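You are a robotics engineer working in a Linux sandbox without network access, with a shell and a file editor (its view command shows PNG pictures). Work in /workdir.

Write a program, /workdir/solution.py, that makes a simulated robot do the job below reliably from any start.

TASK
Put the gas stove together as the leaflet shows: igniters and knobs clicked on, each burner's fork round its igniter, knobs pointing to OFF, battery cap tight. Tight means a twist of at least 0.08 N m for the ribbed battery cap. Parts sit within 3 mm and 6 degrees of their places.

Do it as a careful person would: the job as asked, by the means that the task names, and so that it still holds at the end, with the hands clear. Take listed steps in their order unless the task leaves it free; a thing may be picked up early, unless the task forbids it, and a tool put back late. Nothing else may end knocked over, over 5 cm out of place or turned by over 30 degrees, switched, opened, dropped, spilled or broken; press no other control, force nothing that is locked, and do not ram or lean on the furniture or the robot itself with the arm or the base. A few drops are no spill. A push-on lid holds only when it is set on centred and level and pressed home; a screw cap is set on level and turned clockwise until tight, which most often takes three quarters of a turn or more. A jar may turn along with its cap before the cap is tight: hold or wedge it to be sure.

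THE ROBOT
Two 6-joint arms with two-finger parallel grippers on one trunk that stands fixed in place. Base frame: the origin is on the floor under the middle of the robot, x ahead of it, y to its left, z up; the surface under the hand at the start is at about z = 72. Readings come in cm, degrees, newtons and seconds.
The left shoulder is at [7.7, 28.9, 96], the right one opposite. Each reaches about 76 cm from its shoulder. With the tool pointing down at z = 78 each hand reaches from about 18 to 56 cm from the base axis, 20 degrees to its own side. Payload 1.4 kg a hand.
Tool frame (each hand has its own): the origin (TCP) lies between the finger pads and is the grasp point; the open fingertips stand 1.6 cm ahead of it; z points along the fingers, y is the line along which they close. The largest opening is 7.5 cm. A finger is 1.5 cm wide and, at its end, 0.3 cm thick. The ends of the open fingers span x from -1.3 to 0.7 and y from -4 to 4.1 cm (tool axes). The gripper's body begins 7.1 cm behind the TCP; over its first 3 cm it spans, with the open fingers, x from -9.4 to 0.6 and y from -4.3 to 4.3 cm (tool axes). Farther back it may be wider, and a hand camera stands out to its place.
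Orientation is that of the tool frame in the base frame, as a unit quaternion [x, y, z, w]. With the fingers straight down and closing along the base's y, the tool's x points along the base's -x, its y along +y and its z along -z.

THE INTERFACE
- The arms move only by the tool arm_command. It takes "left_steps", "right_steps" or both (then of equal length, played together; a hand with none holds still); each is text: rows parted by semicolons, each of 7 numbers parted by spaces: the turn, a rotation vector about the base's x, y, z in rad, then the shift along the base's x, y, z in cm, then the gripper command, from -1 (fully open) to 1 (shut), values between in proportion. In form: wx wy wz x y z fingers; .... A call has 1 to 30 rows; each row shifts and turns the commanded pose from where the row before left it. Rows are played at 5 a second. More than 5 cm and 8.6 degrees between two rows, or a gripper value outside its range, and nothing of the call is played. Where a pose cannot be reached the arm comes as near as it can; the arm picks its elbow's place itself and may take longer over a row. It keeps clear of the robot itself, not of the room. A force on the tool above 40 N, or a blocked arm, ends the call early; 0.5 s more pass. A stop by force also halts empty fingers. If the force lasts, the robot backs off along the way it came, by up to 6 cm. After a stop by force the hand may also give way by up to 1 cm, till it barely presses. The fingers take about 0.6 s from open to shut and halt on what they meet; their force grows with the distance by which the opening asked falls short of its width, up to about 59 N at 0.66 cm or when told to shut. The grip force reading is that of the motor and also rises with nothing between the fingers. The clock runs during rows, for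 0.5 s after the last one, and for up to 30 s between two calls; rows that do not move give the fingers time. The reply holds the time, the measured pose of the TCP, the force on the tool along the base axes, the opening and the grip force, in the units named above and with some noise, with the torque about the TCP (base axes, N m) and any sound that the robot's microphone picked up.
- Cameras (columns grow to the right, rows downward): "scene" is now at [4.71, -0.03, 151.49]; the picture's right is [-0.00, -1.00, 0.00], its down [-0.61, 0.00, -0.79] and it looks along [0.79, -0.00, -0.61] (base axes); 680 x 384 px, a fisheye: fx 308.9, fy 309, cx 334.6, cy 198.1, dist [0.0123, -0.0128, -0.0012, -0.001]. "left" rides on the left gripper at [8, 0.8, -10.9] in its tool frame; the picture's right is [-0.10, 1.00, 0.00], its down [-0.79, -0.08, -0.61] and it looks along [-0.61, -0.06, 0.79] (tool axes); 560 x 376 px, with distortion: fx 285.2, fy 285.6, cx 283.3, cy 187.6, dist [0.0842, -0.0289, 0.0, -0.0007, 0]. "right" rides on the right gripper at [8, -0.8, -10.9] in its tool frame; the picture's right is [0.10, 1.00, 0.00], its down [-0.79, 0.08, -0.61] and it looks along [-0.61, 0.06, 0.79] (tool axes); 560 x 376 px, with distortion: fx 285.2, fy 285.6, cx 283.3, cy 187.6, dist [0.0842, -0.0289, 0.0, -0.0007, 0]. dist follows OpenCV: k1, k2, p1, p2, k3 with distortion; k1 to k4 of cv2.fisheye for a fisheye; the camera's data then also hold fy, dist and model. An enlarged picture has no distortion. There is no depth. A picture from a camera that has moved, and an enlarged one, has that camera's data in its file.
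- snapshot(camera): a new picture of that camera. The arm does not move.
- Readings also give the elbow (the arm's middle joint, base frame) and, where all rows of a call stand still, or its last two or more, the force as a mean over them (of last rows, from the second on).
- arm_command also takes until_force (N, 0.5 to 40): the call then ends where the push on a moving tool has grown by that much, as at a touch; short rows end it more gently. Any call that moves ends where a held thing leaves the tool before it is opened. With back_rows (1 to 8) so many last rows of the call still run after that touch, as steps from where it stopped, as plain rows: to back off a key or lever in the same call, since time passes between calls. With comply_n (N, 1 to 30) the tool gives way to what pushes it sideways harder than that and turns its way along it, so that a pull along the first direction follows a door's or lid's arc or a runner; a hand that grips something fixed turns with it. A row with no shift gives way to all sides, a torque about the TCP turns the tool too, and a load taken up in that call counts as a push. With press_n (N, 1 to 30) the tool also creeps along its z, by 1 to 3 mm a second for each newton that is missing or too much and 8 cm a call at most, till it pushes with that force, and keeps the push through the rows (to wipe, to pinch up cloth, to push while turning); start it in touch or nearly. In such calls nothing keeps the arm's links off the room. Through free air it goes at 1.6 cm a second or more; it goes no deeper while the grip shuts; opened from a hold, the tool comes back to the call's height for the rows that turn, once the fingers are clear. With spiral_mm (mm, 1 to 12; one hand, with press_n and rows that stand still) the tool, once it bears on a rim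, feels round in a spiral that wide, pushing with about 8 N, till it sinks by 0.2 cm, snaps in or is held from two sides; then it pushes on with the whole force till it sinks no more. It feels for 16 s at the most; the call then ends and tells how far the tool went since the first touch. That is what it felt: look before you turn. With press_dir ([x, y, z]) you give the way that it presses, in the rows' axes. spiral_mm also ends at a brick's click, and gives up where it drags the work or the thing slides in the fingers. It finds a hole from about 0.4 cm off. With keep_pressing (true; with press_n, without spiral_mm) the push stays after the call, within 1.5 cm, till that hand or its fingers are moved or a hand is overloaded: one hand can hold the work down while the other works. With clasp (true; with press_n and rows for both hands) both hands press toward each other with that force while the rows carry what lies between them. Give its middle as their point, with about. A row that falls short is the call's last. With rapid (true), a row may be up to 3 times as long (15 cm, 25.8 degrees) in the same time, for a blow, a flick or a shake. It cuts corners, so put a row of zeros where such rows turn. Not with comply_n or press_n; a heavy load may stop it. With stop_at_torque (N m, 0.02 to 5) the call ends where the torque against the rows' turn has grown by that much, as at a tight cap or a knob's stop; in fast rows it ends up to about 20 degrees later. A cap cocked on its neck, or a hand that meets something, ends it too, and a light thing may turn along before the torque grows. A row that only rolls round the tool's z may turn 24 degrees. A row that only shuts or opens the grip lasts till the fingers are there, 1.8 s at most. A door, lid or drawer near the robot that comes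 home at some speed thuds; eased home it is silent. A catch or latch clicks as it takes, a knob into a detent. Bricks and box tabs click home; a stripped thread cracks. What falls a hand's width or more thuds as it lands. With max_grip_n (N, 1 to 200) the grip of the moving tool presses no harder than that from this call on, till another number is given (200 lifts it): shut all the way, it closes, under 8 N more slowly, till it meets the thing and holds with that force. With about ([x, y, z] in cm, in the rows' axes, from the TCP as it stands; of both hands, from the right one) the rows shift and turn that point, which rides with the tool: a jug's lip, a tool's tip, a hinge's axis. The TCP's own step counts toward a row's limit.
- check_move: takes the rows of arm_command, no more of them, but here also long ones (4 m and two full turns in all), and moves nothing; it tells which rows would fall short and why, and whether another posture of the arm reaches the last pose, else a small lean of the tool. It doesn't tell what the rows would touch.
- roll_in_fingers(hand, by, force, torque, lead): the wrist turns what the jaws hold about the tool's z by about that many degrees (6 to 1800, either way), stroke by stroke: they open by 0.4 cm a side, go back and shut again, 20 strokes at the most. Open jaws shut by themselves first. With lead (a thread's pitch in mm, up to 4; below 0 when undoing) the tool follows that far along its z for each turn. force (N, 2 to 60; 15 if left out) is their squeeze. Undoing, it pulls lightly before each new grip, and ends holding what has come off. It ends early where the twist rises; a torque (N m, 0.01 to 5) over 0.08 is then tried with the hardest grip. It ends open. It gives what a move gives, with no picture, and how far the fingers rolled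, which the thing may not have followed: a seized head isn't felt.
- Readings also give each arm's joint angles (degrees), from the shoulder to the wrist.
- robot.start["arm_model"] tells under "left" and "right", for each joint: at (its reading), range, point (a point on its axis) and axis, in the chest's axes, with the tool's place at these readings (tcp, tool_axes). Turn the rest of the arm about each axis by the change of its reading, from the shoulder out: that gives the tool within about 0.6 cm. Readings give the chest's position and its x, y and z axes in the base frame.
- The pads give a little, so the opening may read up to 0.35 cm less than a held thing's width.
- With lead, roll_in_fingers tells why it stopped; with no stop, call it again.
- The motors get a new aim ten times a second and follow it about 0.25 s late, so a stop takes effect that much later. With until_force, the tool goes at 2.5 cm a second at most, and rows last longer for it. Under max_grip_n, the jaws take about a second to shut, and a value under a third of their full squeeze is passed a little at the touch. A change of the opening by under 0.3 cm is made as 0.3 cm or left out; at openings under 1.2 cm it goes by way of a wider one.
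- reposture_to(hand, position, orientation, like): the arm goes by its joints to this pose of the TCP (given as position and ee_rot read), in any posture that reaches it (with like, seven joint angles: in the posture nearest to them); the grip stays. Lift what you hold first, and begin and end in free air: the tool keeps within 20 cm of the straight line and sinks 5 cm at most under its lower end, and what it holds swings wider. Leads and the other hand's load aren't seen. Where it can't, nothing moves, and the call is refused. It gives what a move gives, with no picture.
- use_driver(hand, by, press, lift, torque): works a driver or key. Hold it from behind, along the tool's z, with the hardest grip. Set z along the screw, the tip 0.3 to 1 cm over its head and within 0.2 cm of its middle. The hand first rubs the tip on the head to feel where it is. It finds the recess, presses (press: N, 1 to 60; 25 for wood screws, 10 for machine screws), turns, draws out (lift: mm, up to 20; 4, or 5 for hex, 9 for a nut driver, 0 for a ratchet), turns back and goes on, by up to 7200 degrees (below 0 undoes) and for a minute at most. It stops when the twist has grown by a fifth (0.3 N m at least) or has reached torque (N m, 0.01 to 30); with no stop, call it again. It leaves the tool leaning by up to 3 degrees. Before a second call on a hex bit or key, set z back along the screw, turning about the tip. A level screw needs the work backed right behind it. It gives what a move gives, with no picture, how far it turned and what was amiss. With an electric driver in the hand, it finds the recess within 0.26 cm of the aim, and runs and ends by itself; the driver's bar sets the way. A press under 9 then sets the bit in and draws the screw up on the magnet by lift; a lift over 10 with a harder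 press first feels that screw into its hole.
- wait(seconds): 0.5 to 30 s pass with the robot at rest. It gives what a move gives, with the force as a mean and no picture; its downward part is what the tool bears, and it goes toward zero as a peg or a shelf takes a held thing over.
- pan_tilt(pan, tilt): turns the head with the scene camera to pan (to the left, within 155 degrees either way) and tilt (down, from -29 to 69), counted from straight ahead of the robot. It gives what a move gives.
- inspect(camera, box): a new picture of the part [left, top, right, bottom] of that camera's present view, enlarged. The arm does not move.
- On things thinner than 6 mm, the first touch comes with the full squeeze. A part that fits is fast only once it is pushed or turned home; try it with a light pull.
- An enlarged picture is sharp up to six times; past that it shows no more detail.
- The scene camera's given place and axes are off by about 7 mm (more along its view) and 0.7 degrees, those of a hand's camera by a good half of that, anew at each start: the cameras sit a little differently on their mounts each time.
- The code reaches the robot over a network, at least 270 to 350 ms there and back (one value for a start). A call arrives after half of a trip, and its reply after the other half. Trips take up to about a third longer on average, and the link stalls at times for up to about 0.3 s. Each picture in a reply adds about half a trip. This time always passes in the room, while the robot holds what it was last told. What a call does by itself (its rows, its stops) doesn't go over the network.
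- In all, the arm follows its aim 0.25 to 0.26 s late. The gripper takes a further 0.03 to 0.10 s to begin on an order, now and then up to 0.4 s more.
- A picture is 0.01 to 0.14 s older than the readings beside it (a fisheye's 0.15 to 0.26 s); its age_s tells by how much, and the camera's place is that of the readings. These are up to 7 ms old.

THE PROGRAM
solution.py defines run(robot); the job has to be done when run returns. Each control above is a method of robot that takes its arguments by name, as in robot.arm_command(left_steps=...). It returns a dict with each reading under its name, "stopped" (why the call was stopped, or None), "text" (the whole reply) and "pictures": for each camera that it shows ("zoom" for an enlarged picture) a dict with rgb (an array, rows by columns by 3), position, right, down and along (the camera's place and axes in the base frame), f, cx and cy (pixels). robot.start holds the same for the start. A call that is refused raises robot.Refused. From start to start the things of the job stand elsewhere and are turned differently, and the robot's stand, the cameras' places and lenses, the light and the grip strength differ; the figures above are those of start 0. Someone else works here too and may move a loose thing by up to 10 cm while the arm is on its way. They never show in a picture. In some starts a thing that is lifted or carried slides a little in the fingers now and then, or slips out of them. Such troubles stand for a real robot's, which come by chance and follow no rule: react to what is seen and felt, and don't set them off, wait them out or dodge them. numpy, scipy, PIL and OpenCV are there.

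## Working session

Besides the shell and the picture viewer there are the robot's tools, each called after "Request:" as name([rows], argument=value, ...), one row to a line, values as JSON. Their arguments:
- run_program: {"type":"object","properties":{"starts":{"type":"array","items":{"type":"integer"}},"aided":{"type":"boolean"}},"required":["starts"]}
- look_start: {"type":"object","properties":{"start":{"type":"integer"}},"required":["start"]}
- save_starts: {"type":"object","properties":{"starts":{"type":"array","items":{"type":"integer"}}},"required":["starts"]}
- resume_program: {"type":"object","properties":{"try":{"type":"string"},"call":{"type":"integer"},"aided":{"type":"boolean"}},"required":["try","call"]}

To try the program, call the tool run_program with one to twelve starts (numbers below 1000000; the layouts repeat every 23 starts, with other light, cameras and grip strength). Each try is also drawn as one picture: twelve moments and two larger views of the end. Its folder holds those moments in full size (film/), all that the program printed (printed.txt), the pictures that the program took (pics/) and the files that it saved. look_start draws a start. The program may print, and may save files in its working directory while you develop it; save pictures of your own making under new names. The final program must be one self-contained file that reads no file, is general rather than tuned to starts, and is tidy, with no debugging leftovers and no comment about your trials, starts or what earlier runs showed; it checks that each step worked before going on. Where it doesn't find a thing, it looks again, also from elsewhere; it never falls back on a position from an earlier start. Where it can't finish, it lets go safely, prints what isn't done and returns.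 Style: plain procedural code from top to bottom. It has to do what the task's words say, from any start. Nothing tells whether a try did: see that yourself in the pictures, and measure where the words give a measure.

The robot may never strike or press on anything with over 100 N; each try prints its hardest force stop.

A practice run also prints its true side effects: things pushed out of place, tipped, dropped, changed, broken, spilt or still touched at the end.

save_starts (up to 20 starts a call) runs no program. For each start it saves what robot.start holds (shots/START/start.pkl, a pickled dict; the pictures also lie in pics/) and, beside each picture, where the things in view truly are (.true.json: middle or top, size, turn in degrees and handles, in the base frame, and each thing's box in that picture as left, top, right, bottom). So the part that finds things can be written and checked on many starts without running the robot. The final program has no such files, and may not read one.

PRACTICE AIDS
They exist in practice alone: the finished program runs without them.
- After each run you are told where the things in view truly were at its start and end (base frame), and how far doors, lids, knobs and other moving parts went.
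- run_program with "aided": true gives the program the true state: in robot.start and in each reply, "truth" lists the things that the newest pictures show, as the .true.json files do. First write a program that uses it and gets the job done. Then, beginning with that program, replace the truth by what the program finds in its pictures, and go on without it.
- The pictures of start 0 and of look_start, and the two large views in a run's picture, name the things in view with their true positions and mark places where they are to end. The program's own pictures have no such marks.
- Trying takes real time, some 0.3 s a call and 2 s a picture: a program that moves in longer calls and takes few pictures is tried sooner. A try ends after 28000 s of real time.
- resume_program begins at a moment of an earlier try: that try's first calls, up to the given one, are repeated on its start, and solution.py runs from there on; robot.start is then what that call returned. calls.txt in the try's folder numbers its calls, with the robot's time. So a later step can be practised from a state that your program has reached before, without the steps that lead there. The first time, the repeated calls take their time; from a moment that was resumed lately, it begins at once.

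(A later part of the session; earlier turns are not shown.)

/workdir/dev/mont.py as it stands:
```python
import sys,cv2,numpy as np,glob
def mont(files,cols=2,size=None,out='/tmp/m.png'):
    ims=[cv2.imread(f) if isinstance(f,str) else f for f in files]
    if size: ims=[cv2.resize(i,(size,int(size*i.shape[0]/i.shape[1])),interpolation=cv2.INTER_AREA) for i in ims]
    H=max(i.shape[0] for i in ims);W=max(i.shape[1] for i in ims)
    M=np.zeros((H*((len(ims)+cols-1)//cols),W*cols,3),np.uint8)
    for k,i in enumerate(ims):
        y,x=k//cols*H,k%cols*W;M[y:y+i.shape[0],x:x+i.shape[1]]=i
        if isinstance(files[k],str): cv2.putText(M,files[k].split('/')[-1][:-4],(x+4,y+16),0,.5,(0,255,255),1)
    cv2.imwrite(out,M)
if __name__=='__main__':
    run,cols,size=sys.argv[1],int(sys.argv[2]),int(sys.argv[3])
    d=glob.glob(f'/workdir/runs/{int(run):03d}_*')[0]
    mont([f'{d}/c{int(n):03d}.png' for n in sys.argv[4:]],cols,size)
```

```bash
cd /workdir; cat src/f_arm.py src/g_see.py
```

```text
# ---------------------------------------------------------------- arms

UPPER_ARM, FOREARM, WRIST_LINK, ELBOW_BEND = 26.4, 25.225, 7.4, 13.77
WRIST = np.array([-4.4, 0, -16.63])
LOWEST, HIGHEST = np.array([-148, -88, 16, -88, 2, -118]), np.array([173, 118, 175, 88, 178, 118])
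PARKED = np.array([-85., 0, 97, 82, 90, 0])
# Per joint: stiffness in N cm a radian, how far it trails a moving command, and how it answers a short pulse.
STIFFNESS = 100 * np.array([80, 80, 80, 13, 13, 13])
LAG = np.array([.5, 1.45, .8, 1.1, .8, .78])
PULSE_START = np.array([[1.2, 2.7, 2, 1.35, 1.35, 1.1], [1.2, 3.7, 2.2, 1.35, 1.35, 1.1]])
PULSE_GAIN = np.array([.35, .85, .7, .4, .4, .4])


def forward(side, q):
    """The tool's pose at these joint angles."""
    heading = turn(UP * -side * q[0])
    pitches = np.radians([q[1], q[1] + q[2] - ELBOW_BEND, q[1] + q[2] + q[3]])
    links = np.array([UPPER_ARM, FOREARM, WRIST_LINK])
    wrist = (6, 30 * side, 96) + heading @ (2 + links @ np.sin(pitches), 0, links @ np.cos(pitches))
    R = heading @ Rotation.from_euler('YXZ', [q[1] + q[2] + q[3], side * (90 - q[4]), -side * q[5]], True).as_matrix()
    return frame(wrist - R @ WRIST, R)


def backward(side, T):
    """The joint angles for a pose of the tool, and the length of arm left to spare."""
    wrist = apply(T, WRIST) - (6, 30 * side, 96)
    heading = np.degrees(np.arctan2(wrist[1], wrist[0]))
    pitch, swing, roll = Rotation.from_matrix(turn(UP * -heading) @ T[:3, :3]).as_euler('YXZ', True)
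    out = length(wrist[:2]) - 2 - WRIST_LINK * np.sin(np.radians(pitch))
    up = wrist[2] - WRIST_LINK * np.cos(np.radians(pitch))
    bend = np.arccos(np.clip((out ** 2 + up ** 2 - UPPER_ARM ** 2 - FOREARM ** 2) / (2 * UPPER_ARM * FOREARM), -1, 1))
    shoulder = np.degrees(np.arctan2(out, up) - np.arctan2(FOREARM * np.sin(bend), UPPER_ARM + FOREARM * np.cos(bend)))
    elbow = np.degrees(bend) + ELBOW_BEND
    q = np.array([-side * heading, shoulder, elbow, pitch % 360 - shoulder - elbow, 90 - side * swing, -side * roll])
    return q, UPPER_ARM + FOREARM - np.hypot(out, up)


def tool_pose(arm, q=None, errors=None):
    """Where the tool truly is at these readings, by the arm's calibrated errors."""
    q, errors = arm['q'] if q is None else q, arm['errors'] if errors is None else errors
    sag = errors[18:] * (np.sin(np.radians([q[1], q[1] + q[2], q[1] + q[2] + q[3]])) - (.8, .8, .4))
    T = forward(arm['side'], q + errors[6:12] + np.r_[0, sag, 0, 0])
    return twist(errors[:6], np.array([55., 0, TABLE])) @ T @ twist(errors[12:18])


def angles_for(arm, T):
    """The readings at which the tool truly has this pose, and the length of arm left to spare."""
    read = T
    for _ in range(3):
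        q, spare = backward(arm['side'], read)
        read = forward(arm['side'], q) @ inverse(tool_pose(arm, q)) @ T
    return backward(arm['side'], read)


def can_reach(arm, T, margin):
    q, spare = angles_for(arm, T)
    return spare > margin and (q > LOWEST + 4).all() and (q < HIGHEST - 4).all()


def heading(arm, point):
    return np.degrees(np.arctan2(point[1] - 30 * arm['side'], point[0] - 6))


def reach_of(arm):
    return length(arm['read'][:2, 3] - (6, 30 * arm['side']))


def jacobian(arm, q, point):
    """Turn and shift of a point of the tool for a degree of each joint."""
    T = forward(arm['side'], q)
    return np.array([twist_of(forward(arm['side'], q + dq) @ inverse(T), apply(T, point)) for dq in .01 * np.eye(6)]).T * 100


def yielding(arm, q, force, point):
    """How far the commands must lie beyond the joints for this point of the tool to exert a force."""
    return np.degrees(np.degrees(jacobian(arm, q, point)[3:].T @ force) / STIFFNESS)


def take_readings(arm, reply):
    name = arm['name']
    T = frame(reply[name + '_position'], Rotation.from_quat(reply[name + '_ee_rot']).as_matrix())
    arm.update(read=T, q=backward(arm['side'], T)[0], width=reply[name + '_width'], text=reply['text'],
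               force=np.array(reply[name + '_wrist_force']), torque=np.array(reply[name + '_wrist_torque']))


def renew_aim(arm, rise):
    """Rise clear and give the arm a command that is known exactly, as it is not after a stop."""
    robot, name = arm['robot'], arm['name']
    take_readings(arm, robot.arm_command(**{name + '_steps': ';'.join([f"0 0 0 0 0 {rise / 3} {arm['grip']}"] * 3)}))
    T = arm['read']
    take_readings(arm, robot.reposture_to(hand=name, position=list(T[:3, 3]),
                                          orientation=list(Rotation.from_matrix(T[:3, :3]).as_quat())))
    arm.update(aim=T, aim_q=backward(arm['side'], T)[0], stopped=False)


def play(arm, commands, **options):
    """Command these joint angles, a row each, with rows in between where a step is too long."""
    rows = []
    for goal in commands:
        start, goal = arm['aim_q'], np.clip(goal, LOWEST, HIGHEST)
        for count in range(1, 99):
            poses = [arm['aim']] + [forward(arm['side'], q) for q in np.linspace(start, goal, count + 1)[1:]]
            steps = np.array([twist_of(b @ inverse(a), a[:3, 3]) for a, b in zip(poses, poses[1:])])
            if length(steps[:, :3]).max() < 8.4 and length(steps[:, 3:]).max() < 4.8:
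                break
        rows += [' '.join(f'{value:.6f}' for value in (*np.radians(step[:3]), *step[3:], arm['grip'])) for step in steps]
        arm.update(aim=poses[-1], aim_q=goal)
    for first in range(0, len(rows), 30):
        reply = arm['robot'].arm_command(**{arm['name'] + '_steps': ';'.join(rows[first:first + 30])}, **options)
        take_readings(arm, reply)
        if reply['stopped']:
            note('STOP', reply['stopped'])  # dev
            arm.update(aim=arm['read'], aim_q=arm['q'], stopped=True)
            raise Setback(reply['stopped'])


def load_offset(arm, q):
    held = arm['held']
    return yielding(arm, q, UP * held['weight'], held['in_hand'][:3, 3]) if held else np.zeros(6)


def lead(change):
    """What a command must add to a change of the joints to make up for their friction."""
    return LAG * np.clip(change / .3, -1, 1)


def glide(arm, waypoints, speed=4., force=np.zeros(3), point=np.zeros(3)):
    """Move through these joint angles at about `speed` cm a row, against a force that grows on the way."""
    path = [arm['q']]
    for goal in waypoints:
        a, b = forward(arm['side'], path[-1]), forward(arm['side'], goal)
        way = max(length(b[:3, 3] - a[:3, 3]), np.abs(goal - path[-1]).max() * .6)
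        path += list(np.linspace(path[-1], goal, int(way / speed) + 2)[1:])
    leads = [lead(path[min(k + 3, len(path) - 1)] - path[max(k - 3, 0)]) for k in range(1, len(path))]
    push = yielding(arm, path[-1], force, point)
    commands = [q + leads[k] + load_offset(arm, q) + push * (k + 1) / len(leads) for k, q in enumerate(path[1:])]
    play(arm, commands + commands[-1:] * 2)
    note('glide', arm['name'], reach_of(arm), leads[-1], arm['q'] - path[-1], level=4)  # dev


def straight(arm, T):
    """Joint angles along the straight line from where the tool is to a pose."""
    here = tool_pose(arm)
    change = twist_of(T @ inverse(here), here[:3, 3])
    count = int(max(length(change[3:]) / 3, length(change[:3]) / 10)) + 1
    return [angles_for(arm, twist(change * (k + 1) / count, here[:3, 3]) @ here)[0] for k in range(count)]


def raised(T, rise):
    return frame(UP * rise) @ T


def drawn_in(arm, T):
    """Joint angles for a pose, brought nearer if the arm would be almost straight, where it moves unsurely."""
    outward = turn(UP * heading(arm, T[:3, 3]))[:, 0]
    return angles_for(arm, frame(-outward * max(1.5 - angles_for(arm, T)[1], 0)) @ T)[0]


def travel(arm, T):
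    """Go to a pose: straight up, across at a height that clears everything, and straight down."""
    here = tool_pose(arm)
    level = TABLE + TOP + 8.5 + (max(arm['held']['depth'], 1.6) if arm['held'] else 1.6)
    if length(T[:2, 3] - here[:2, 3]) < 2.5 and length(turn_of(T[:3, :3] @ here[:3, :3].T)) < 12:
        return glide(arm, straight(arm, T))
    up = [raised(here, rise) for rise in np.arange(3, level - here[2, 3] + 2.5, 3)]
    down = [raised(T, rise) for rise in np.arange(0, max(level - T[2, 3], 0) + 2.5, 3)[::-1]]
    glide(arm, [drawn_in(arm, pose) for pose in up + down])


def park(arm):
    if np.abs(arm['q'] - PARKED).max() > 10:
        here = tool_pose(arm)
        way = [drawn_in(arm, raised(here, rise)) for rise in np.arange(3, TABLE + 20 - here[2, 3], 3)]
        glide(arm, way + [np.r_[(2 * arm['q'][0] + PARKED[0]) / 3, PARKED[1:]], PARKED])


def pulse(arm, change):
    """Shift joints by less than their friction allows a steady command to: by one short push each."""
    q, moving = arm['q'], change != 0
    sense = (change < 0).astype(int), np.arange(6)
    rest = q + load_offset(arm, q)
    size = arm['pulse'][sense] + np.abs(change) / PULSE_GAIN + np.eye(6)[1] * .032 * (reach_of(arm) - 56)
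    play(arm, [rest, rest + np.sign(change) * size, rest])
    short = (change - (arm['q'] - q)) * np.sign(change)
    stuck = moving & (np.abs(arm['q'] - q) < .06)
    arm['pulse'][sense] += np.clip(.6 * short / PULSE_GAIN + .15 * stuck, -.6, .6)
    note('pulse', change, arm['q'] - q, level=3)  # dev


def settle(arm, T, point, sideways, upward=.15, turning=99.):
    """Bring a point of the tool to where the pose T has it, within the given limits, by pulses of the shoulder and the
    wrist. What is left of the height counts as made good by the shoulder alone. Gives the sideways miss."""
    for _ in range(9):
        here, J = tool_pose(arm), jacobian(arm, arm['q'], point)
        miss = twist_of(T @ inverse(here), apply(here, point))
        joints, rows = ([1, 3, 4, 5], [2, 3, 4, 5]) if abs(miss[2]) > turning else ([1, 3, 4], [3, 4, 5])
        change = np.zeros(6)
        change[joints] = np.linalg.solve(J[np.ix_(rows, joints)], miss[rows])
        off = length((miss - J[:, 1] * miss[5] / J[5, 1])[3:5])
        if off < sideways and abs(miss[5]) < upward and abs(miss[2]) < turning:
            break
        effect = np.abs(change) * length(J[3:].T)
        change[3:5] *= (effect[3:5] > .55 * sideways) | (len(joints) > 3)
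        change[1] *= effect[1] > .7 * upward
        pulse(arm, np.clip(change, -1.5, 1.5))
    note('settled', _, 'off', off, 'dz', miss[5], 'turn', miss[:3], level=2)  # dev
    return off


def set_opening(arm, opening):
    arm['grip'] = round(float(np.clip(1 - opening / 3.75, -1, 1)), 4)


def open_to(arm, opening):
    """Open the fingers, with the arm left at rest where it is."""
    arm['held'] = None
    play(arm, [arm['q']])
    set_opening(arm, opening)
    play(arm, [arm['aim_q']] * 2)


def squeeze(arm, force):
    arm['grip'] = 1
    play(arm, [arm['aim_q']], max_grip_n=force)
    play(arm, [arm['aim_q']] * 2)


# ---------------------------------------------------------------- looking

def new_arm(robot, name):
    """An arm's state. Its camera's true place on the gripper is found from the fingers in the first picture."""
    doubt = spread(.8, .8, 1, 1.2, 1.2, 1.2, .5, .6, .6, 2, 1, 2, .3, .3, .3, .05, .05, .05, .7, .7, .7)
    arm = dict(name=name, side=SIDE[name], robot=robot, grip=-1, held=None, errors=np.zeros(len(doubt)), doubt=doubt,
               pulse=PULSE_START.copy())
    take_readings(arm, robot.start)
    picture = read_picture(robot.start['pictures'][name])
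    picture['pose'] = arm['given_mount'] = inverse(arm['read']) @ picture['pose']
    T, share, _ = fit_pose(picture, fingers_shape(arm['width']), np.eye(4), spread(.4, .4, .4, .3, .3, .3))
    note('fingers', name, share, twist_of(T))  # dev
    arm['mount'] = inverse(T) @ picture['pose']
    arm['lens'] = {key: picture[key] for key in ('focus', 'middle', 'dist', 'model', 'size')}
    return arm


def box_around(view, points, margin):
    """The box of a camera's view that holds these points."""
    pixels = project(view, points)
    size = min((pixels.max(0) - pixels.min(0)).max() + 2 * margin, view['size'].min())
    corner = np.clip((pixels.max(0) + pixels.min(0) - size) / 2, 0, view['size'] - size)
    return [int(value) for value in (*corner, *(corner + size))]


def hand_picture(arm, points=None, margin=25):
    """A picture from the hand, enlarged round the points if there are any, with the fingers left out."""
    if points is None:
        data = arm['robot'].snapshot(camera=arm['name'])['pictures'][arm['name']]
    else:
        box = box_around(dict(arm['lens'], pose=tool_pose(arm) @ arm['mount']), points, margin)
        data = arm['robot'].inspect(camera=arm['name'], box=box)['pictures']['zoom']
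    picture = read_picture(data)
    arm['q'] = backward(arm['side'], picture['pose'] @ inverse(arm['given_mount']))[0]
    picture['pose'] = tool_pose(arm) @ arm['mount']
    for piece in FINGER_PIECES:
        for side in (1, -1):
            corners = np.array([(x, side * (arm['width'] / 2 + y), z) for x, z, *span in piece for y in span])
            hide(picture, apply(tool_pose(arm), corners), int(1 + picture['focus'][0] / 190))
    return picture


def tool_rotation(yaw, tilt):
    """The tool pointing down and, by the tilt, forward along the yaw, with the fingers side by side."""
    return turn(UP * yaw) @ turn((0, 180 - tilt, 0))


def calibrate(job, arm):
    """Find the arm's errors from how the stove looks to its camera from several poses."""
    side, views = arm['side'], 0
    for x, y, z, tilt, swing in ((14, -16, 19, 15, 0), (12, -6, 16, 35, 0), (3, -12, 15, 25, -15), (18, -13, 14, 5, -25),
                                 (8, -18, 13, 40, 20), (12, -2, 13, 35, 0)):
        point = apply(job['stove'], (-side * x, y, z))
        poses = [frame(point, tool_rotation(heading(arm, point) + side * swing, more)) for more in range(tilt, 56, 5)]
        poses = [T for T in poses if can_reach(arm, T, 2)]
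        if not poses:
            continue
        travel(arm, poses[0])
        picture, pivot = hand_picture(arm), tool_pose(arm)[:3, 3]
        H = np.array([twist_of(tool_pose(arm, errors=arm['errors'] + change) @ inverse(tool_pose(arm)), pivot)
                      for change in -.01 * np.eye(len(arm['errors']))]).T * 100
        doubt = H @ arm['doubt'] @ H.T + spread(.12, .12, .15, .08, .08, .05)
        T, share, left = fit_pose(picture, SHAPES['stove'], job['stove'], doubt, standing(job), pivot)
        note('calibrate', share, twist_of(T @ inverse(job['stove']), pivot))  # dev
        keep('calibrate', picture, [('stove', T)])  # dev
        if share > .6:
            gain = arm['doubt'] @ H.T @ np.linalg.inv(doubt)
            arm['errors'] = arm['errors'] + gain @ twist_of(T @ inverse(job['stove']), pivot)
            arm['doubt'] = arm['doubt'] - gain @ (doubt - left) @ gain.T
            views += 1
    note('errors', arm['errors'])  # dev
    return views


def standing(job):
    """The shapes and poses of the parts that are already on the stove."""
    return [(SHAPES[kind], job['stove'] @ seat) for kind, seat in job['seated']]


def scene_pictures(job, offsets, size=190):
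    """Enlarged pictures from the head, round places beside the stove, their pose corrected by how the stove looks."""
    robot, stove = job['robot'], job['stove']
    robot.pan_tilt(pan=float(np.degrees(np.arctan2(stove[1, 3], stove[0, 3]))), tilt=52)
    wide = read_picture(robot.snapshot(camera='scene')['pictures']['scene'])
    pictures = []
    for offset in [(0, -5), *offsets]:
        box = box_around(wide, apply(stove, [(*offset, 1)]), size / 2)
        pictures.append(read_picture(robot.inspect(camera='scene', box=box)['pictures']['zoom']))
    T, share, _ = fit_pose(pictures[0], SHAPES['stove'], stove, spread(.8, .8, 3, 1.5, 1.5, 1), standing(job))
    note('scene', share, twist_of(T @ inverse(stove), stove[:3, 3]))  # dev
    if share < .5:
        raise Setback('the stove is not clearly seen')
    if not job['things']:
        job['stove'] = upright((*T[:2, 3], TABLE), yaw_of(T))
    for picture in pictures:
        picture['pose'] = job['stove'] @ inverse(T) @ picture['pose']
    return pictures


def survey(job):
    robot, views = job['robot'], []
    for pan in (0, 45, -45):
        robot.pan_tilt(pan=pan, tilt=52)
        views.append(find_stove(read_picture(robot.snapshot(camera='scene')['pictures']['scene'])))
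        if views[-1][0] > .85:
            break
    job['stove'] = max(views, key=lambda view: view[0])[1]
    pictures = scene_pictures(job, [(-38, -5), (38, -5)])
    job['things'] = find_things(pictures, ON_TABLE, table_grid(job['stove'][:3, 3], 70, .45))
    for picture in pictures: keep('survey', picture, [(t['kind'], t['pose']) for t in job['things']])  # dev
    for rack in [thing['pose'] for thing in job['things'] if thing['kind'] == 'rack']:
        job['things'] += [dict(kind=kind, pose=rack @ frame((x, 0, z))) for kind, x, z in IN_RACK]
```

```bash
cd /workdir; cat src/h_plan.py src/i_handle.py src/z_run.py
```

```text
# ---------------------------------------------------------------- choosing grasps

PAD, NIB = np.array([-.1, 0, 1.05]), np.array([.6, 0, 1.6])


def opening_for(kind):
    return min(HANDLING[kind]['width'] + 2.2, 7.5)


def grasp(kind, yaw, tilt):
    """The tool's pose in a part's frame."""
    R, anchor = tool_rotation(yaw, tilt), np.zeros(3)
    if kind == 'drip ring':
        anchor = turn(UP * yaw) @ (0, 5.68, 0)
    if kind == 'pan support':
        anchor = turn(UP * yaw) @ (-3.4, 0, 0)
    return frame((*(anchor - R @ PAD)[:2], HANDLING[kind]['tip'] - (R @ NIB)[2]), R)


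def obstacles(job, skip=None):
    """What the gripper must keep clear of, as boxes with round corners: pose, half sizes, radius, height."""
    stove = job['stove']
    found = [(stove, (20, 12.6), .4, TOP), (stove @ frame((22, 6.5, 0)), (1.2, 0), .5, 3.5)]
    found += [(stove @ frame((x, PANEL_Y, 0)), (0, 0), 1., TOP + 1.9) for x in (-BURNER_X, 0, BURNER_X)]
    placed = [(kind, stove @ seat) for kind, seat in job['seated']]
    for kind, T in placed + [(thing['kind'], thing['pose']) for thing in job['things'] if thing is not skip]:
        size = ((12, 2), 0) if kind == 'rack' else ((0, 0), SHAPES[kind]['radius'])
        found.append((T, *size, SHAPES[kind]['height']))
    return found


def clearance(boxes, points):
    """For each point, its distance from the nearest box."""
    gaps = []
    for T, half, radius, height in boxes:
        local = apply(inverse(T), points)
        beside = length(np.maximum(np.abs(local[:, :2]) - half, 0)) - radius
        gaps.append(np.hypot(np.maximum(beside, 0), np.maximum(local[:, 2] - height, 0)))
    return np.min(gaps, 0)


def posture_cost(arm, T, opening, boxes, margin, fingers=True):
    """How awkward a pose of the tool is: the wrist's swing, and nearness to things."""
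    if not can_reach(arm, T, margin):
        return np.inf
    camera = apply(T, [arm['mount'][:3, 3], arm['mount'][:3, 3] + (-1, 0, -2.5)])
    points = [(x, side * (opening / 2 + span[1]), z) for x, z, *span in FINGER_PIECES[0][0 if fingers else 2:] + FINGER_PIECES[1]
              for side in (1, -1)]
    gap = min(clearance(boxes, camera).min() - 1.9, camera[:, 2].min() - TABLE - 1.3, clearance(boxes, apply(T, points)).min())
    q = backward(arm['side'], T)[0]
    return abs(q[4] - 90) / 2 + abs(q[5]) / 12 + 25 * max(1 - gap, 0) ** 2 + 200 * (gap < .15)


def grasp_yaws(arm, thing):
    """The directions, in a thing's frame, from which it can be taken."""
    radial = heading(arm, thing['pose'][:3, 3]) - yaw_of(thing['pose'])
    yaws = {'knob': (90, 270), 'pan support': (45, 135, 225, 315)}.get(thing['kind'], radial + np.arange(-60, 61, 10))
    return [yaw for yaw in yaws if abs(wrap(yaw - radial)) < 110
            and not (thing['kind'].endswith('head') and abs(wrap(yaw, 180)) < 40)]


def plan_move(job, thing, goal):
    """The arm, the grasp and the goal's pose that take a thing to its goal most easily, with their cost."""
    kind, best = thing['kind'], (np.inf, None, None, None)
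    boxes, period = obstacles(job, thing), SHAPES[kind]['period']
    for arm in job['arms'].values():
        for tilt in range(0, 51, 5):
            if tilt >= best[0]:
                break
            picks = [(posture_cost(arm, thing['pose'] @ grasp(kind, yaw, tilt), opening_for(kind), boxes, 1.5), yaw)
                     for yaw in grasp_yaws(arm, thing)]
            for cost, yaw in sorted(picks)[:None if period else 1]:
                G, radial = grasp(kind, yaw, tilt), heading(arm, goal[:3, 3]) - yaw_of(goal) - yaw
                for extra in np.arange(0, 360, period) if period else radial + np.arange(-40, 41, 10):
                    if cost + tilt < best[0]:
                        end = goal @ upright((0, 0, 0), extra)
                        total = cost + tilt + posture_cost(arm, end @ G, HANDLING[kind]['width'] + 1, boxes, 2, False)
                        best = min(best, (total, arm, G, end), key=lambda plan: plan[0])
    note('plan', kind, best[0], best[1] and best[1]['name'], best[1] and 180 - lean_of(best[2]))  # dev
    return best


# ---------------------------------------------------------------- taking and putting

def corners_of(kind, T):
    r, h = SHAPES[kind]['radius'], SHAPES[kind]['height']
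    return apply(T, [(x, y, z) for x, y in ((r, 0), (-r, 0), (0, r), (0, -r)) for z in (0, h)])


def look_at_thing(job, arm, thing, doubt):
    """Measure where a loose thing stands. Gives the share of its edges that the hand's camera confirms."""
    kind, margin = thing['kind'], 18 + 25 * np.sqrt(doubt[3, 3] + doubt[4, 4])
    picture = hand_picture(arm, None if SHAPES[kind]['radius'] > 4 else corners_of(kind, thing['pose']), margin)
    rack = [(SHAPES['rack'], other['pose']) for other in job['things'] if other['kind'] == 'rack']
    T, share, doubt = fit_pose(picture, SHAPES[kind], thing['pose'], doubt, rack)
    note('thing', kind, share, twist_of(T @ inverse(thing['pose']), T[:3, 3]), T[2, 3] - TABLE)  # dev
    keep('thing', picture, [(kind, T)])  # dev
    if share > .5:
        thing.update(pose=T, doubt=doubt)
    return share


def look_at_held(arm, picture=None, slack=.12):
    """Measure how a part sits in the fingers."""
    held, tool = arm['held'], tool_pose(arm)
    picture = picture or hand_picture(arm, corners_of(held['kind'], tool @ held['in_hand']), 15)
    tool = tool_pose(arm)
    axes = np.kron(np.eye(2), tool[:3, :3])
    doubt = axes @ spread(4 * slack, 6 * slack, 4 * slack, slack, slack / 2, slack) @ axes.T
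    T, share, _ = fit_pose(picture, SHAPES[held['kind']], tool @ held['in_hand'], doubt, pivot=apply(tool, PAD))
    note('held', share, twist_of(inverse(tool) @ T @ inverse(held['in_hand']), PAD))  # dev
    keep('held', picture, [(held['kind'], T)])  # dev
    if share > .5:
        held['in_hand'] = inverse(tool) @ T
    return share


def look_at_stove(job, arm):
    """The stove's pose as this hand's camera has it now."""
    picture, tool, held = hand_picture(arm), tool_pose(arm), arm['held']
    others = standing(job) + ([(SHAPES[held['kind']], tool @ held['in_hand'])] if held else [])
    T, share, left = fit_pose(picture, SHAPES['stove'], job['stove'], spread(.4, .4, .7, .3, .3, .2), others, tool[:3, 3])
    note('stove', share, twist_of(T @ inverse(job['stove']), tool[:3, 3]), np.sqrt(np.diag(left)) * 10)  # dev
    keep('stove', picture, [('stove', T)] + ([(held['kind'], tool @ held['in_hand'])] if held else []))  # dev
    return T


def take(job, arm, thing, G):
    """Grip a thing. Where the grasp is at its very bottom, the fingertips first come to rest on the ground."""
    kind, part, ground = thing['kind'], HANDLING[thing['kind']], thing['pose'][2, 3]
    over = lambda rise: raised(thing['pose'] @ G, rise + ground - thing['pose'][2, 3])
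    stop = 0 if part['tip'] else .6
    set_opening(arm, opening_for(kind))
    travel(arm, over(SHAPES[kind]['height'] - part['tip'] + 2.2))
    if look_at_thing(job, arm, thing, spread(.4, .4, 7, .7, .7, .15)) < .5:
        raise Setback(f'the {kind} is not where it was')
    glide(arm, straight(arm, over(stop)), 2)
    look_at_thing(job, arm, thing, thing['doubt'] + spread(.2, .2, .3, .08, .08, .06))
    settle(arm, over(0), PAD, .2, 99 if stop else .2)
    if stop:
        lower_by_shoulder(arm, tool_pose(arm)[2, 3] - over(-.15)[2, 3], PAD)
    note('down', twist_of(tool_pose(arm) @ inverse(over(0)), over(0)[:3, 3]), arm['force'])  # dev
    squeeze(arm, part['grip'])
    in_hand = inverse(tool_pose(arm)) @ thing['pose']
    note('gripped', arm['width'], twist_of(in_hand @ G, PAD))  # dev
    in_hand[1, 3] -= apply(in_hand, apply(G, PAD))[1]
    if abs(arm['width'] - part['width'] + .15) > .45:
        raise Setback(f'the {kind} is not in the fingers')
    arm['held'] = dict(kind=kind, in_hand=in_hand, weight=part['weight'], depth=G[2, 3])
    job['things'] = [other for other in job['things'] if other is not thing]
    glide(arm, straight(arm, raised(tool_pose(arm), 3)), 1.5)


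def height_over(arm, goal):
    return (tool_pose(arm) @ arm['held']['in_hand'])[2, 3] - goal[2, 3]


def lower_by_shoulder(arm, drop, point, force=1.5):
    """Lower a point of the tool while friction holds all other joints still."""
    q = arm['q']
    change = np.eye(6)[1] * (LAG[1] - drop / jacobian(arm, q, point)[5, 1])
    play(arm, [q + load_offset(arm, q) + (change + yielding(arm, q, -UP * force, point)) * share for share in (.6, .85, 1, 1)])


def push_home(arm, part):
    """Push the held part straight down, briefly and harder each time, until it clicks."""
    q, point = arm['q'], arm['held']['in_hand'][:3, 3]
    for force in range(part['push'], 37, 4):
        push = yielding(arm, q, -UP * force, point)
        try:
            play(arm, [q + push * share for share in (.3, .65, 1, 1, .5, 0)])
        except Setback:
            pass
        report(arm, DEV['goal'], f'pushed {force}', True)  # dev
        if 'snap' in arm['text'] or 'click' in arm['text']:
            return True
    return False


def enter(job, arm, seat):
    """Lower the held part into the mouth of its seat. Where it lands on the rim, that touch tells how far it is from
    the camera, and the next try is aimed anew. Gives the seat's pose."""
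    held, part = arm['held'], HANDLING[arm['held']['kind']]
    goal = look_at_stove(job, arm) @ seat
    for nudge in ((0, 0), (0, 0), (.2, 0), (-.2, 0), (0, .15), (0, -.15), (.4, 0), (-.4, 0)):
        aside = frame(turn(UP * heading(arm, goal[:3, 3])) @ (*nudge, 0))
        seated, point = aside @ goal @ inverse(held['in_hand']), held['in_hand'][:3, 3]
        glide(arm, straight(arm, raised(seated, part['mouth'] + .6)), 2)
        settle(arm, raised(seated, part['mouth']), point, part['aim'], 99, .8 if SHAPES[held['kind']]['period'] else 99)
        report(arm, goal, 'aimed', True)  # dev
        lower_by_shoulder(arm, height_over(arm, goal) - max(part['mouth'] - .7, -.1), point, 2)
        goal = look_at_stove(job, arm) @ seat
        report(arm, goal, 'entered', True)  # dev
        over = height_over(arm, goal) - part['mouth']
        if over < -.27 or held['kind'] == 'drip ring':
            return goal
        ray = apply(tool_pose(arm), point) - apply(tool_pose(arm), arm['mount'][:3, 3])
        held['in_hand'] = frame(tool_pose(arm)[:3, :3].T @ ray * np.clip(-.6 * over / ray[2], -.025, .025)) @ held['in_hand']
        glide(arm, straight(arm, raised(tool_pose(arm), 1.2)), 1.5)
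    raise Setback(f"the {held['kind']} does not go into its place")


def put(job, arm, seat):
    held, part = arm['held'], HANDLING[arm['held']['kind']]
    travel(arm, raised(job['stove'] @ seat, part['hover']) @ inverse(held['in_hand']))
    look_at_held(arm)
    goal = DEV['goal'] = enter(job, arm, seat)
    if height_over(arm, goal) > .5 and held['kind'] != 'drip ring':
        here = tool_pose(arm)
        glide(arm, straight(arm, raised(here, -min(height_over(arm, goal), part['tip'] - .3 - part['mouth'] + height_over(arm, goal)))), .7, -UP * 2, held['in_hand'][:3, 3])
        report(arm, goal, 'lowered', True)  # dev
    if part['push']:
        job['busy'] = arm['name']; checkpoint(job, 'before push')  # dev
        push_home(arm, part)
    open_to(arm, min(part['width'] + 1.2, 7.5))
    if arm['stopped']:
        renew_aim(arm, 3.)
    else:
        glide(arm, straight(arm, raised(tool_pose(arm), 3.5)), 2)
    picture = hand_picture(arm, corners_of(held['kind'], goal), 25)
    T, share, _ = fit_pose(picture, SHAPES[held['kind']], goal, spread(2, 2, 3, .1, .1, .4), standing(job) + [(SHAPES['stove'], job['stove'])])
    note('seated', share, twist_of(inverse(goal) @ T))  # dev
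    keep('seated', picture, [(held['kind'], T)])  # dev
    job['seated'].append((held['kind'], seat))
# ---------------------------------------------------------------- the job

def steps():
    """The leaflet's steps in order: the part, and the side of the stove that it goes on."""
    sized = lambda part: [('large ' + part, -1), ('small ' + part, 1)]
    both = lambda part: [(part, -1), (part, 1)]
    return (both('igniter') + both('mixer tube') + both('drip ring') + sized('burner head') + sized('flame ring')
            + sized('burner cap') + both('bezel') + [('battery', 0)] + both('knob') + [('battery cap', 0)] + both('pan support'))


def fit_part(job, kind, side):
    seat = seat_of(kind, side)
    goal = job['stove'] @ seat
    thing = min((thing for thing in job['things'] if thing['kind'] == kind), key=lambda thing: length(thing['pose'][:3, 3] - goal[:3, 3]))
    _, arm, G, end = plan_move(job, thing, goal)
    for other in job['arms'].values():
        if other is not arm:
            park(other)
    DEV['seat'] = inverse(job['stove']) @ end  # dev
    take(job, arm, thing, G)
    put(job, arm, inverse(job['stove']) @ end)


def begin(robot):
    if RESUME: return restore(robot)  # dev
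    job = dict(robot=robot, arms={name: new_arm(robot, name) for name in SIDE}, things=[], seated=[])
    for arm in job['arms'].values():
        renew_aim(arm, 0.)
        park(arm)
    survey(job)
    for arm in job['arms'].values():
        calibrate(job, arm)
        park(arm)
    return job


def run(robot):
    robot = Proxy(robot)  # dev
    job = begin(robot)
    for number, (kind, side) in enumerate(steps()):
        if number < job.get('step', 0) or number in globals().get('SKIP', ()): continue  # dev
        job['step'] = number; checkpoint(job, f'{number} {kind} {side}')  # dev
        if number >= UNTIL: return  # dev
        fit_part(job, kind, side)
```

```bash
cd /workdir; ls runs; ls pics | head; ls start0/pics; cat dev/show.py dev/calls.py dev/lib.py dev/r4.py; nproc; free -g
```

```text
002_start1
003_start0
004_start0
005_start0
006_start0
007_start0
008_start0
009_start0
009_start5
010_start0
011_start0
011_start1
011_start10
011_start2
011_start3
011_start4
011_start5
011_start6
011_start7
011_start8
012_start0
013_start0
014_start0
015_start0
016_start0
017_start0
018_start0
019_start0
000_left.json
000_left.png
000_right.json
000_right.png
000_scene.json
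000_scene.png
"""show.py RUN[_startS] cols size  n[:mode] ...   mode: c crop round items, r raw, h hidden"""
from lib import *
g=load('a','b','c','d','e')
def rundir(run): return sorted(glob.glob('/workdir/runs/%03d_%s'%(int(run.split('_')[0]),run.split('_')[1] if '_' in run else '*')))[0]
def kept(f):
    p=pickle.load(open(f,'rb'));p['raw']=cv2.imdecode(p['image'],1);p['rgb']=cv2.GaussianBlur(p['raw'].astype('float32'),(0,0),.8);p['hidden']=cv2.imdecode(p['hidden'],0);return p
def draw(p,mode,size):
    items=[(g['SHAPES'][k],T) for k,T in p['items']];q=dict(p,rgb=p['raw'].astype('float32'))
    if 'h' in mode: q['rgb']=np.where(p['hidden'][...,None]>0,q['rgb']*.6+(90,0,0),q['rgb'])
    if 'c' in mode: return overlay(g,q,items[-1:],box=size)
    return overlay(g,q,[] if 'r' in mode else items,k=size/p['size'][0])
if __name__=='__main__':
    d=rundir(sys.argv[1]);ims=[]
    for a in sys.argv[4:]:
        n,mode=(a+':').split(':')[:2]
        for f in sorted(glob.glob(d+'/k%04d_*.pkl'%int(n))) if n.isdigit() else [f for f in sorted(glob.glob(d+'/k*.pkl')) if n in pickle.load(open(f,'rb'))['tag']]:
            p=kept(f);im=draw(p,mode,int(sys.argv[3]));cv2.putText(im,f.split('/')[-1][1:5]+' '+p['tag'],(4,16),0,.5,(0,255,255),1);ims.append(im)
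    mont(ims[:24],int(sys.argv[2]))
from show import *
def calls(run):
    out={};f=open(rundir(run)+'/calls.pkl','rb')
    while True:
        try:c=pickle.load(f);out[c[0]]=c
        except EOFError:return out
if __name__=='__main__':
    C=calls(sys.argv[1])
    for n in range(int(sys.argv[2]),int(sys.argv[3])+1):
        if n not in C: continue
        _,name,k,r=C[n];h='left' if 'left_steps' in k else 'right' if 'right_steps' in k else k.get('hand')
        if h:
            rows=np.array([[float(v) for v in x.split()] for x in k[h+'_steps'].split(';')]) if name=='arm_command' else np.zeros((1,7))
            print(n,h[0],len(rows),'sum',rows[:,3:6].sum(0).round(2),'p',r[h+'_position'],'q',np.delete(r[h+'_joint angles'],2),'F',r[h+'_wrist_force'],'T',r[h+'_wrist_torque'],r[h+'_width'],r[h+'_grasp_force'],' '.join(l for l in r['text'].split('\n') if not l.startswith(('clock','left','right','chest','head'))))
import glob,pickle,json,sys,time
def load(*names):
    g={}
    for f in sorted(glob.glob('/workdir/src/[a-y]_*.py')):
        if not names or f.split('/')[-1][0] in names: exec(compile(open(f).read(),f,'exec'),g)
    return g
import cv2,numpy as np
from mont import mont
_L={}
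def rlog(run):
    if run not in _L:
        d=glob.glob(f'/workdir/runs/{run:03d}_*' if isinstance(run,int) else f'/workdir/runs/{run}')[0];_L[run]=(d,pickle.load(open(d+'/log.pkl','rb')))
    return _L[run]
def rawpic(run,n):
    d,L=rlog(run);c=dict(L[n-1][3]['cam']);c['rgb']=cv2.imread(f'{d}/c{n:03d}.png')[...,::-1].copy();c['state']=L[n-1][3]['state'];c['which']=L[n-1][2]['camera'];return c
def overlay(g,pic,items,k=2,box=None,gam=.75):
    im=(255*(np.clip(pic['rgb'][...,::-1],0,255)/255.)**gam).astype('uint8').copy();allp=[]
    for it in items:
        P=g['visible_edges'](pic,it[0],it[1],it[2] if len(it)>2 else ())[0];u=g['project'](pic,P);allp.append(u[g['in_view'](pic,u)])
    u=np.vstack(allp) if allp else np.zeros((0,2));x0=y0=0
    if box and len(u):
        c=(u.min(0)+u.max(0))/2;s=int((u.max(0)-u.min(0)).max()*.6+8);x0,y0=int(c[0])-s,int(c[1])-s
        im=cv2.copyMakeBorder(im,900,900,900,900,0)[y0+900:y0+900+2*s,x0+900:x0+900+2*s];k=box/(2*s)
    im=cv2.resize(im,None,fx=k,fy=k,interpolation=cv2.INTER_CUBIC)
    for a in u: cv2.circle(im,tuple(((a-(x0,y0)+.5)*k-.5).round().astype(int).tolist()),1,(255,0,255),-1)
    return im
def dimfit(g,maker,par,free,views,prior={},reaches=(5,4,3,2.5,2.5),sig=.15):
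    """views: [pic,T,doubt,others]; joint fit of dims and poses"""
    ap,tw,pr,inv=g['apply'],g['twist'],g['project'],g['inverse'];par0=dict(par);T0=[v[1] for v in views];nf=len(free);x=np.zeros(nf+6*len(views));x[:nf]=[par[k] for k in free]
    ob=g['blocked'];orr=g['raster']
    def alled(sh,eye):
        g['blocked']=lambda s,p,e,sense=1:np.zeros(len(p),bool);r=g['edges'](sh,eye);g['blocked']=ob;return r
    for reach in reaches:
        pp={**par,**dict(zip(free,x))};sh=maker(**pp);g['raster']=lambda p:None;shs=[maker(**{**pp,f:pp[f]+1e-6}) for f in free];g['raster']=orr;Js=[];rs=[]
        for k,(pic,_,doubt,oth) in enumerate(views):
            piv=ap(T0[k],[0,0,sh['height']/2]);xs=x[nf+6*k:nf+6*k+6];T=tw(xs,piv)@T0[k];eye=ap(inv(T),pic['pose'][:3,3]);P,D=alled(sh,eye)
            V=ap(inv(T),g['visible_edges'](pic,sh,T,oth)[0]);vis=(np.abs(P[:,None]-V[None]).sum(2).min(1)<1e-6)
            uv,nv=g['normals'](pic,ap(T,P),D@T[:3,:3].T);z=np.clip(pic['focus'][0]/600,1,1.6);off,ok=g['find_edges'](pic,uv,nv,reach*z);ok&=vis
            J=np.zeros((ok.sum(),len(x)))
            for j,s in enumerate(shs):
                P2=alled(s,eye)[0]
                if len(P2)==len(P): J[:,j]=((pr(pic,ap(T,P2))-uv)*nv).sum(1)[ok]/1e-6
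            for j in range(6): J[:,nf+6*k+j]=((pr(pic,ap(tw(xs+1e-4*np.eye(6)[j],piv)@T0[k],P))-uv)*nv).sum(1)[ok]/1e-4
            Js.append(J/z);rs.append(-off[ok]/z)
        J=np.vstack(Js);r0=np.concatenate(rs);dx=np.zeros(len(x));W=np.zeros((len(x),len(x)));m=np.zeros(len(x))
        for j,f in enumerate(free): m[j],s=prior.get(f,(par0[f],sig));W[j,j]=1/s**2
        for k,v in enumerate(views): W[nf+6*k:nf+6*k+6,nf+6*k:nf+6*k+6]=np.linalg.inv(v[2])
        for it in range(5):
            r=r0+J@dx;w=1/(1+(r/(reach*.25))**2);A=J.T@(J*w[:,None])+W;dx-=np.linalg.solve(A,J.T@(w*r)+W@(x+dx-m))
        x+=dx
    par.update({f:float(v) for f,v in zip(free,x)});sd=np.sqrt(np.diag(np.linalg.inv(A)));sh=maker(**par)
    for k,v in enumerate(views): v[1]=tw(x[nf+6*k:nf+6*k+6],ap(T0[k],[0,0,sh['height']/2]))@T0[k]
    print('  rms',[round(float(np.median(np.abs(a))*1.48),2) if len(a) else None for a in rs][:14],' '.join('%s=%.3f(%.0f)'%(f,par[f],sd[j]*1000) for j,f in enumerate(free)))
    return x[nf:].reshape(-1,6)
def run(robot):
    robot = Proxy(robot); job = begin(robot); arm = job['arms']['left']; park(job['arms']['right'])
    ring = max((t for t in job['things'] if t['kind'] == 'drip ring'), key=lambda t: t['pose'][1, 3])
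    for force, tilt in ((10, 30), (6, 30), (16, 30), (10, 10), (40, 10)):
        HANDLING['drip ring']['grip'] = force; note('---', force, tilt)
        G = grasp('drip ring', heading(arm, ring['pose'][:3, 3]) - yaw_of(ring['pose']) + 8, tilt)
        ring['pose'][2, 3] = 72
        try:
            take(job, arm, ring, G)
            note('lifted', arm['width']); play(arm, [arm['aim_q']] * 10); note('later', arm['width'])
            p = hand_picture(arm); look_at_held(arm, p, .5)
            glide(arm, straight(arm, raised(tool_pose(arm), -3)), 1.5)
        except Setback as e:
            note('failed', e); keep('failed', hand_picture(arm), [('drip ring', ring['pose'])])
        open_to(arm, 4.5); renew_aim(arm, 4.)
        look_at_thing(job, arm, ring, spread(.4, .4, 7, 1.2, 1.2, .15))
2
               total        used        free      shared  buff/cache   available
Mem:               3           0           3           0           0           3
Swap:              0           0           0
```

View /workdir/start0/pics/000_scene.png

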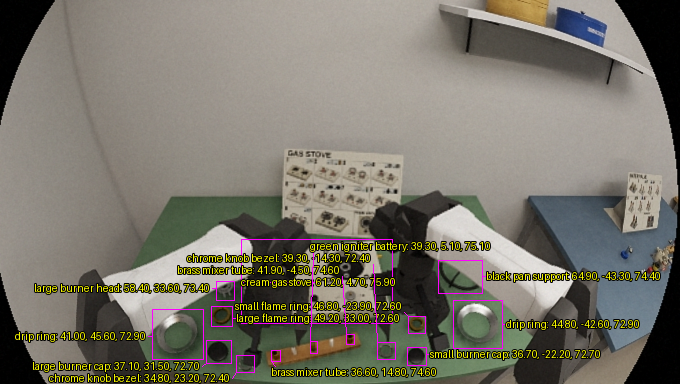

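```bash
cd /workdir/dev; python show.py 17 3 460 survey:r; cp /tmp/m.png /tmp/m1.png; python show.py 19 3 460 thing:r held:r; ls ../runs/019_start0 | head -50; cat ../runs/017_start0/notes.txt | cut -c1-170 | head -90
```

```text
calls.pkl
calls.txt
film
film.png
k0156_1.pkl
k0158_2.pkl
k0164_3.pkl
k0169_4.pkl
k0171_5.pkl
k0173_6.pkl
k0178_7.pkl
k0183_8.pkl
k0185_9.pkl
k0187_10.pkl
k0194_11.pkl
k0200_12.pkl
k0202_13.pkl
k0204_14.pkl
k0210_15.pkl
k0215_16.pkl
k0217_17.pkl
k0219_18.pkl
k0226_19.pkl
k0232_20.pkl
notes.txt
pics
printed.txt
solution.py
1|0 fingers left 0.94 [-0.07,0.33,-0.01,0.03,-0.06,0.26]
1|0 fingers right 0.97 [0.07,0.1,-0.2,-0.14,0.38,0.23]
4|3 glide left 22.52 [-0.5,0.,0.,0.,0.,0.] [-0.31,-0.95,1.13,0.12,0.6,0.55]
4|6 glide right 23.47 [-0.5,0.,0.,0.,0.,0.] [-0.03,1.14,-1.22,0.37,0.76,-0.46]
1|13 scene 1.00 [0.01,-0.42,-0.03,-1.57,-0.33,0.64]
2|13 sighting pan support 1.82 [63.04,52.79,72.03] -7.09 True
2|13 sighting drip ring 1.66 [45.37,-42.21,72.] -1.98 True
2|13 sighting drip ring 1.54 [41.46,45.98,72.] 1.21 True
2|13 sighting rack 1.44 [39.97,5.01,71.99] 105.31 True
2|13 sighting pan support 1.20 [65.39,-42.85,72.03] 30.47 True
2|13 sighting drip ring 0.59 [107.21,-59.61,71.99] 0.61 False
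2|13 sighting drip ring 0.57 [110.42,27.8,72.06] -1.75 False
2|13 sighting drip ring 0.51 [109.97,37.27,72.01] -1.80 False
2|13 sighting large burner cap 1.92 [37.65,31.89,72.] -0.80 True
2|13 sighting bezel 1.86 [39.84,-13.88,72.] 0.00 True
2|13 sighting bezel 1.85 [39.83,-13.89,72.] -0.01 False
2|13 sighting small burner cap 1.77 [37.22,-21.83,72.] 0.19 True
2|13 sighting bezel 1.77 [35.25,23.53,72.] 3.48 True
2|13 sighting large flame ring 1.75 [49.65,33.4,72.02] 6.18 True
2|13 sighting bezel 1.74 [35.28,23.53,72.01] 3.87 False
2|13 sighting small flame ring 1.68 [47.32,-23.57,72.02] 10.34 True
2|13 sighting large burner head 1.54 [59.54,34.29,71.98] -91.13 True
2|13 sighting large flame ring 1.50 [49.67,33.39,72.02] 3.52 False
2|13 sighting small burner head 1.46 [58.07,-27.8,71.98] -119.97 True
2|13 sighting large burner head 1.43 [59.55,34.27,71.99] -173.79 False
2|13 sighting small burner head 1.26 [39.1,-13.62,71.99] -3.73 False
2|13 sighting small burner cap 1.23 [70.37,36.25,71.98] -1.65 False
2|13 sighting small burner head 1.22 [39.05,-13.63,71.99] 3.94 False
2|13 sighting small burner cap 1.22 [70.34,36.18,72.01] -2.80 False
2|13 sighting small burner head 1.17 [34.57,23.03,71.99] -62.06 False
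2|13 sighting small burner cap 1.16 [68.65,-28.72,72.02] 13.79 False
2|13 sighting large burner cap 1.15 [36.71,-21.68,71.96] 13.23 False
2|13 sighting small burner cap 1.14 [78.54,-31.58,71.99] 6.12 False
2|13 sighting small burner head 1.12 [34.62,23.,71.98] -123.30 False
2|13 sighting large burner head 1.11 [58.2,-27.22,72.] -61.82 False
2|13 sighting bezel 0.99 [59.13,-28.34,71.99] 3.56 False
2|13 sighting small burner head 0.93 [48.46,23.65,71.99] 10.23 False
2|13 sighting small burner head 0.91 [81.66,-20.17,71.94] -175.83 False
2|13 sighting large burner head 0.90 [85.77,16.14,71.97] -10.52 False
2|13 sighting small burner head 0.87 [86.44,16.8,72.03] -16.91 False
2|13 sighting small burner cap 0.84 [37.97,31.3,72.04] 7.71 False
2|13 sighting large burner cap 0.84 [77.83,-33.39,71.98] -1.30 False
2|13 sighting large burner head 0.78 [107.68,55.84,72.03] -28.11 False
2|13 sighting large burner cap 0.78 [70.37,35.3,71.97] 2.85 False
2|13 sighting large burner cap 0.77 [70.3,35.27,71.99] -3.31 False
2|13 sighting small burner head 0.76 [59.35,34.17,72.06] 52.67 False
2|13 sighting small burner cap 0.75 [37.94,31.36,72.05] 8.50 False
2|13 sighting large burner cap 0.72 [68.35,-30.19,72.02] -1.86 False
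2|13 sighting large burner head 0.72 [107.34,48.76,71.98] -21.83 False
2|13 sighting large burner head 0.58 [106.35,-53.51,71.88] -179.86 False
2|13 sighting large burner head 0.57 [82.94,-18.73,72.02] 36.09 False
2|13 sighting large burner head 0.57 [82.95,-18.77,72.02] 30.22 False
2|13 sighting battery cap 1.89 [77.94,-31.99,72.01] -1.32 True
2|13 sighting knob 1.79 [70.26,36.64,72.] -120.73 True
2|13 sighting knob 1.76 [70.26,36.64,72.] -120.85 False
2|13 sighting knob 1.73 [68.47,-29.05,72.04] -67.64 True
2|13 sighting battery cap 1.11 [70.01,36.28,72.] 2.29 False
2|13 sighting battery cap 1.10 [68.4,-28.66,71.97] 2.00 False
2|13 sighting battery cap 1.00 [70.01,36.25,71.99] -3.53 False
2|13 sighting knob 0.41 [78.4,-31.96,71.99] -5.01 False
4|14 glide left 39.78 [0.5,1.45,-0.8,-1.1,-0.3,-0.27] [0.56,0.31,0.3,-0.14,-0.97,-0.89]
1|15 calibrate 0.96 [0.5,1.74,-0.38,-0.06,-0.23,-0.32]
4|16 glide left 49.17 [-0.5,1.45,-0.8,-1.1,0.8,0.78] [0.01,0.09,0.43,1.48,0.11,-0.06]
1|17 calibrate 0.92 [0.09,-0.12,0.36,0.17,0.07,0.12]
4|18 glide left 48.31 [0.5,1.45,-0.8,1.1,-0.8,-0.78] [0.08,0.36,-2.01,3.11,-0.16,0.1]
1|19 calibrate 0.94 [-0.36,0.07,-0.54,-0.32,-0.5,-0.03]
4|20 glide left 40.20 [-0.5,1.45,0.8,1.1,0.8,-0.78] [-0.49,0.28,0.29,2.33,0.15,0.1]
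1|21 calibrate 0.93 [-0.06,-0.01,-0.06,0.01,-0.05,-0.04]
4|22 glide left 40.31 [0.5,1.45,0.8,-1.1,0.8,0.78] [0.05,0.72,0.19,0.68,-0.2,-0.28]
1|23 calibrate 0.92 [0.28,0.13,-0.1,0.18,0.02,-0.26]
4|24 glide left 54.26 [-0.5,1.45,-0.8,-1.1,-0.8,-0.78] [-0.35,0.1,-1.55,0.95,0.16,0.32]
1|25 calibrate 0.93 [-0.04,0.03,-0.01,0.05,0.05,0.11]
1|25 errors [0.18,-1.11,-0.11,0.32,0.4,0.61,-0.09,0.01,0.85,-1.16,-0.21,0.58,0.07,-0.26,-0.03,0.07,0.01,-0.05,0.71,-0.03,0.66]
4|26 glide left 22.64 [-0.5,0.,0.,0.,0.,0.] [0.07,-0.4,0.74,0.3,0.75,0.86]
4|27 glide right 45.67 [0.5,1.45,-0.8,-1.1,-0.36,0.21] [0.28,0.11,0.32,-0.21,-0.78,0.9]
1|28 calibrate 0.98 [2.74,-2.63,-1.03,-0.25,0.47,0.21]
4|29 glide right 55.27 [-0.5,1.45,0.8,-1.1,0.05,0.78] [-0.02,-0.21,0.05,1.16,0.23,0.14]
1|30 calibrate 0.96 [0.11,-0.14,-0.52,0.14,-0.1,0.13]
4|31 glide right 54.31 [0.5,1.45,-0.8,1.1,-0.8,-0.78] [0.61,-0.18,-1.98,2.66,0.28,0.11]
1|32 calibrate 0.98 [0.39,0.23,0.17,-0.3,0.34,-0.08]
4|33 glide right 45.68 [-0.5,1.45,0.8,1.1,0.8,-0.78] [-0.55,0.04,0.74,2.53,0.12,-0.02]
1|34 calibrate 0.96 [0.,-0.06,0.04,-0.01,0.04,-0.]
4|35 glide right 46.60 [0.5,-1.45,0.8,-1.1,0.8,0.78] [0.21,-2.18,-0.32,1.82,-0.24,0.08]
1|36 calibrate 0.95 [-0.37,-0.1,-0.,0.12,-0.04,-0.11]
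4|37 glide right 59.66 [-0.5,1.45,-0.8,-0.36,-0.8,-0.78] [-0.33,-0.11,-1.71,1.59,0.31,-0.08]
1|38 calibrate 0.95 [0.04,-0.05,0.01,0.13,-0.03,0.11]
1|38 errors [-0.59,-0.67,0.49,1.79,0.27,0.08,-0.01,0.06,0.59,3.28,0.25,-0.77,-0.,0.1,-0.,0.06,-0.01,-0.04,0.39,-0.21,0.82]
4|39 glide right 23.40 [-0.5,0.,0.,0.,0.,0.] [-0.59,0.93,-1.15,0.43,0.67,-0.86]
0|39 ==  0 igniter -1 t 248
1|39 plan igniter 25.39 left 25.00
```

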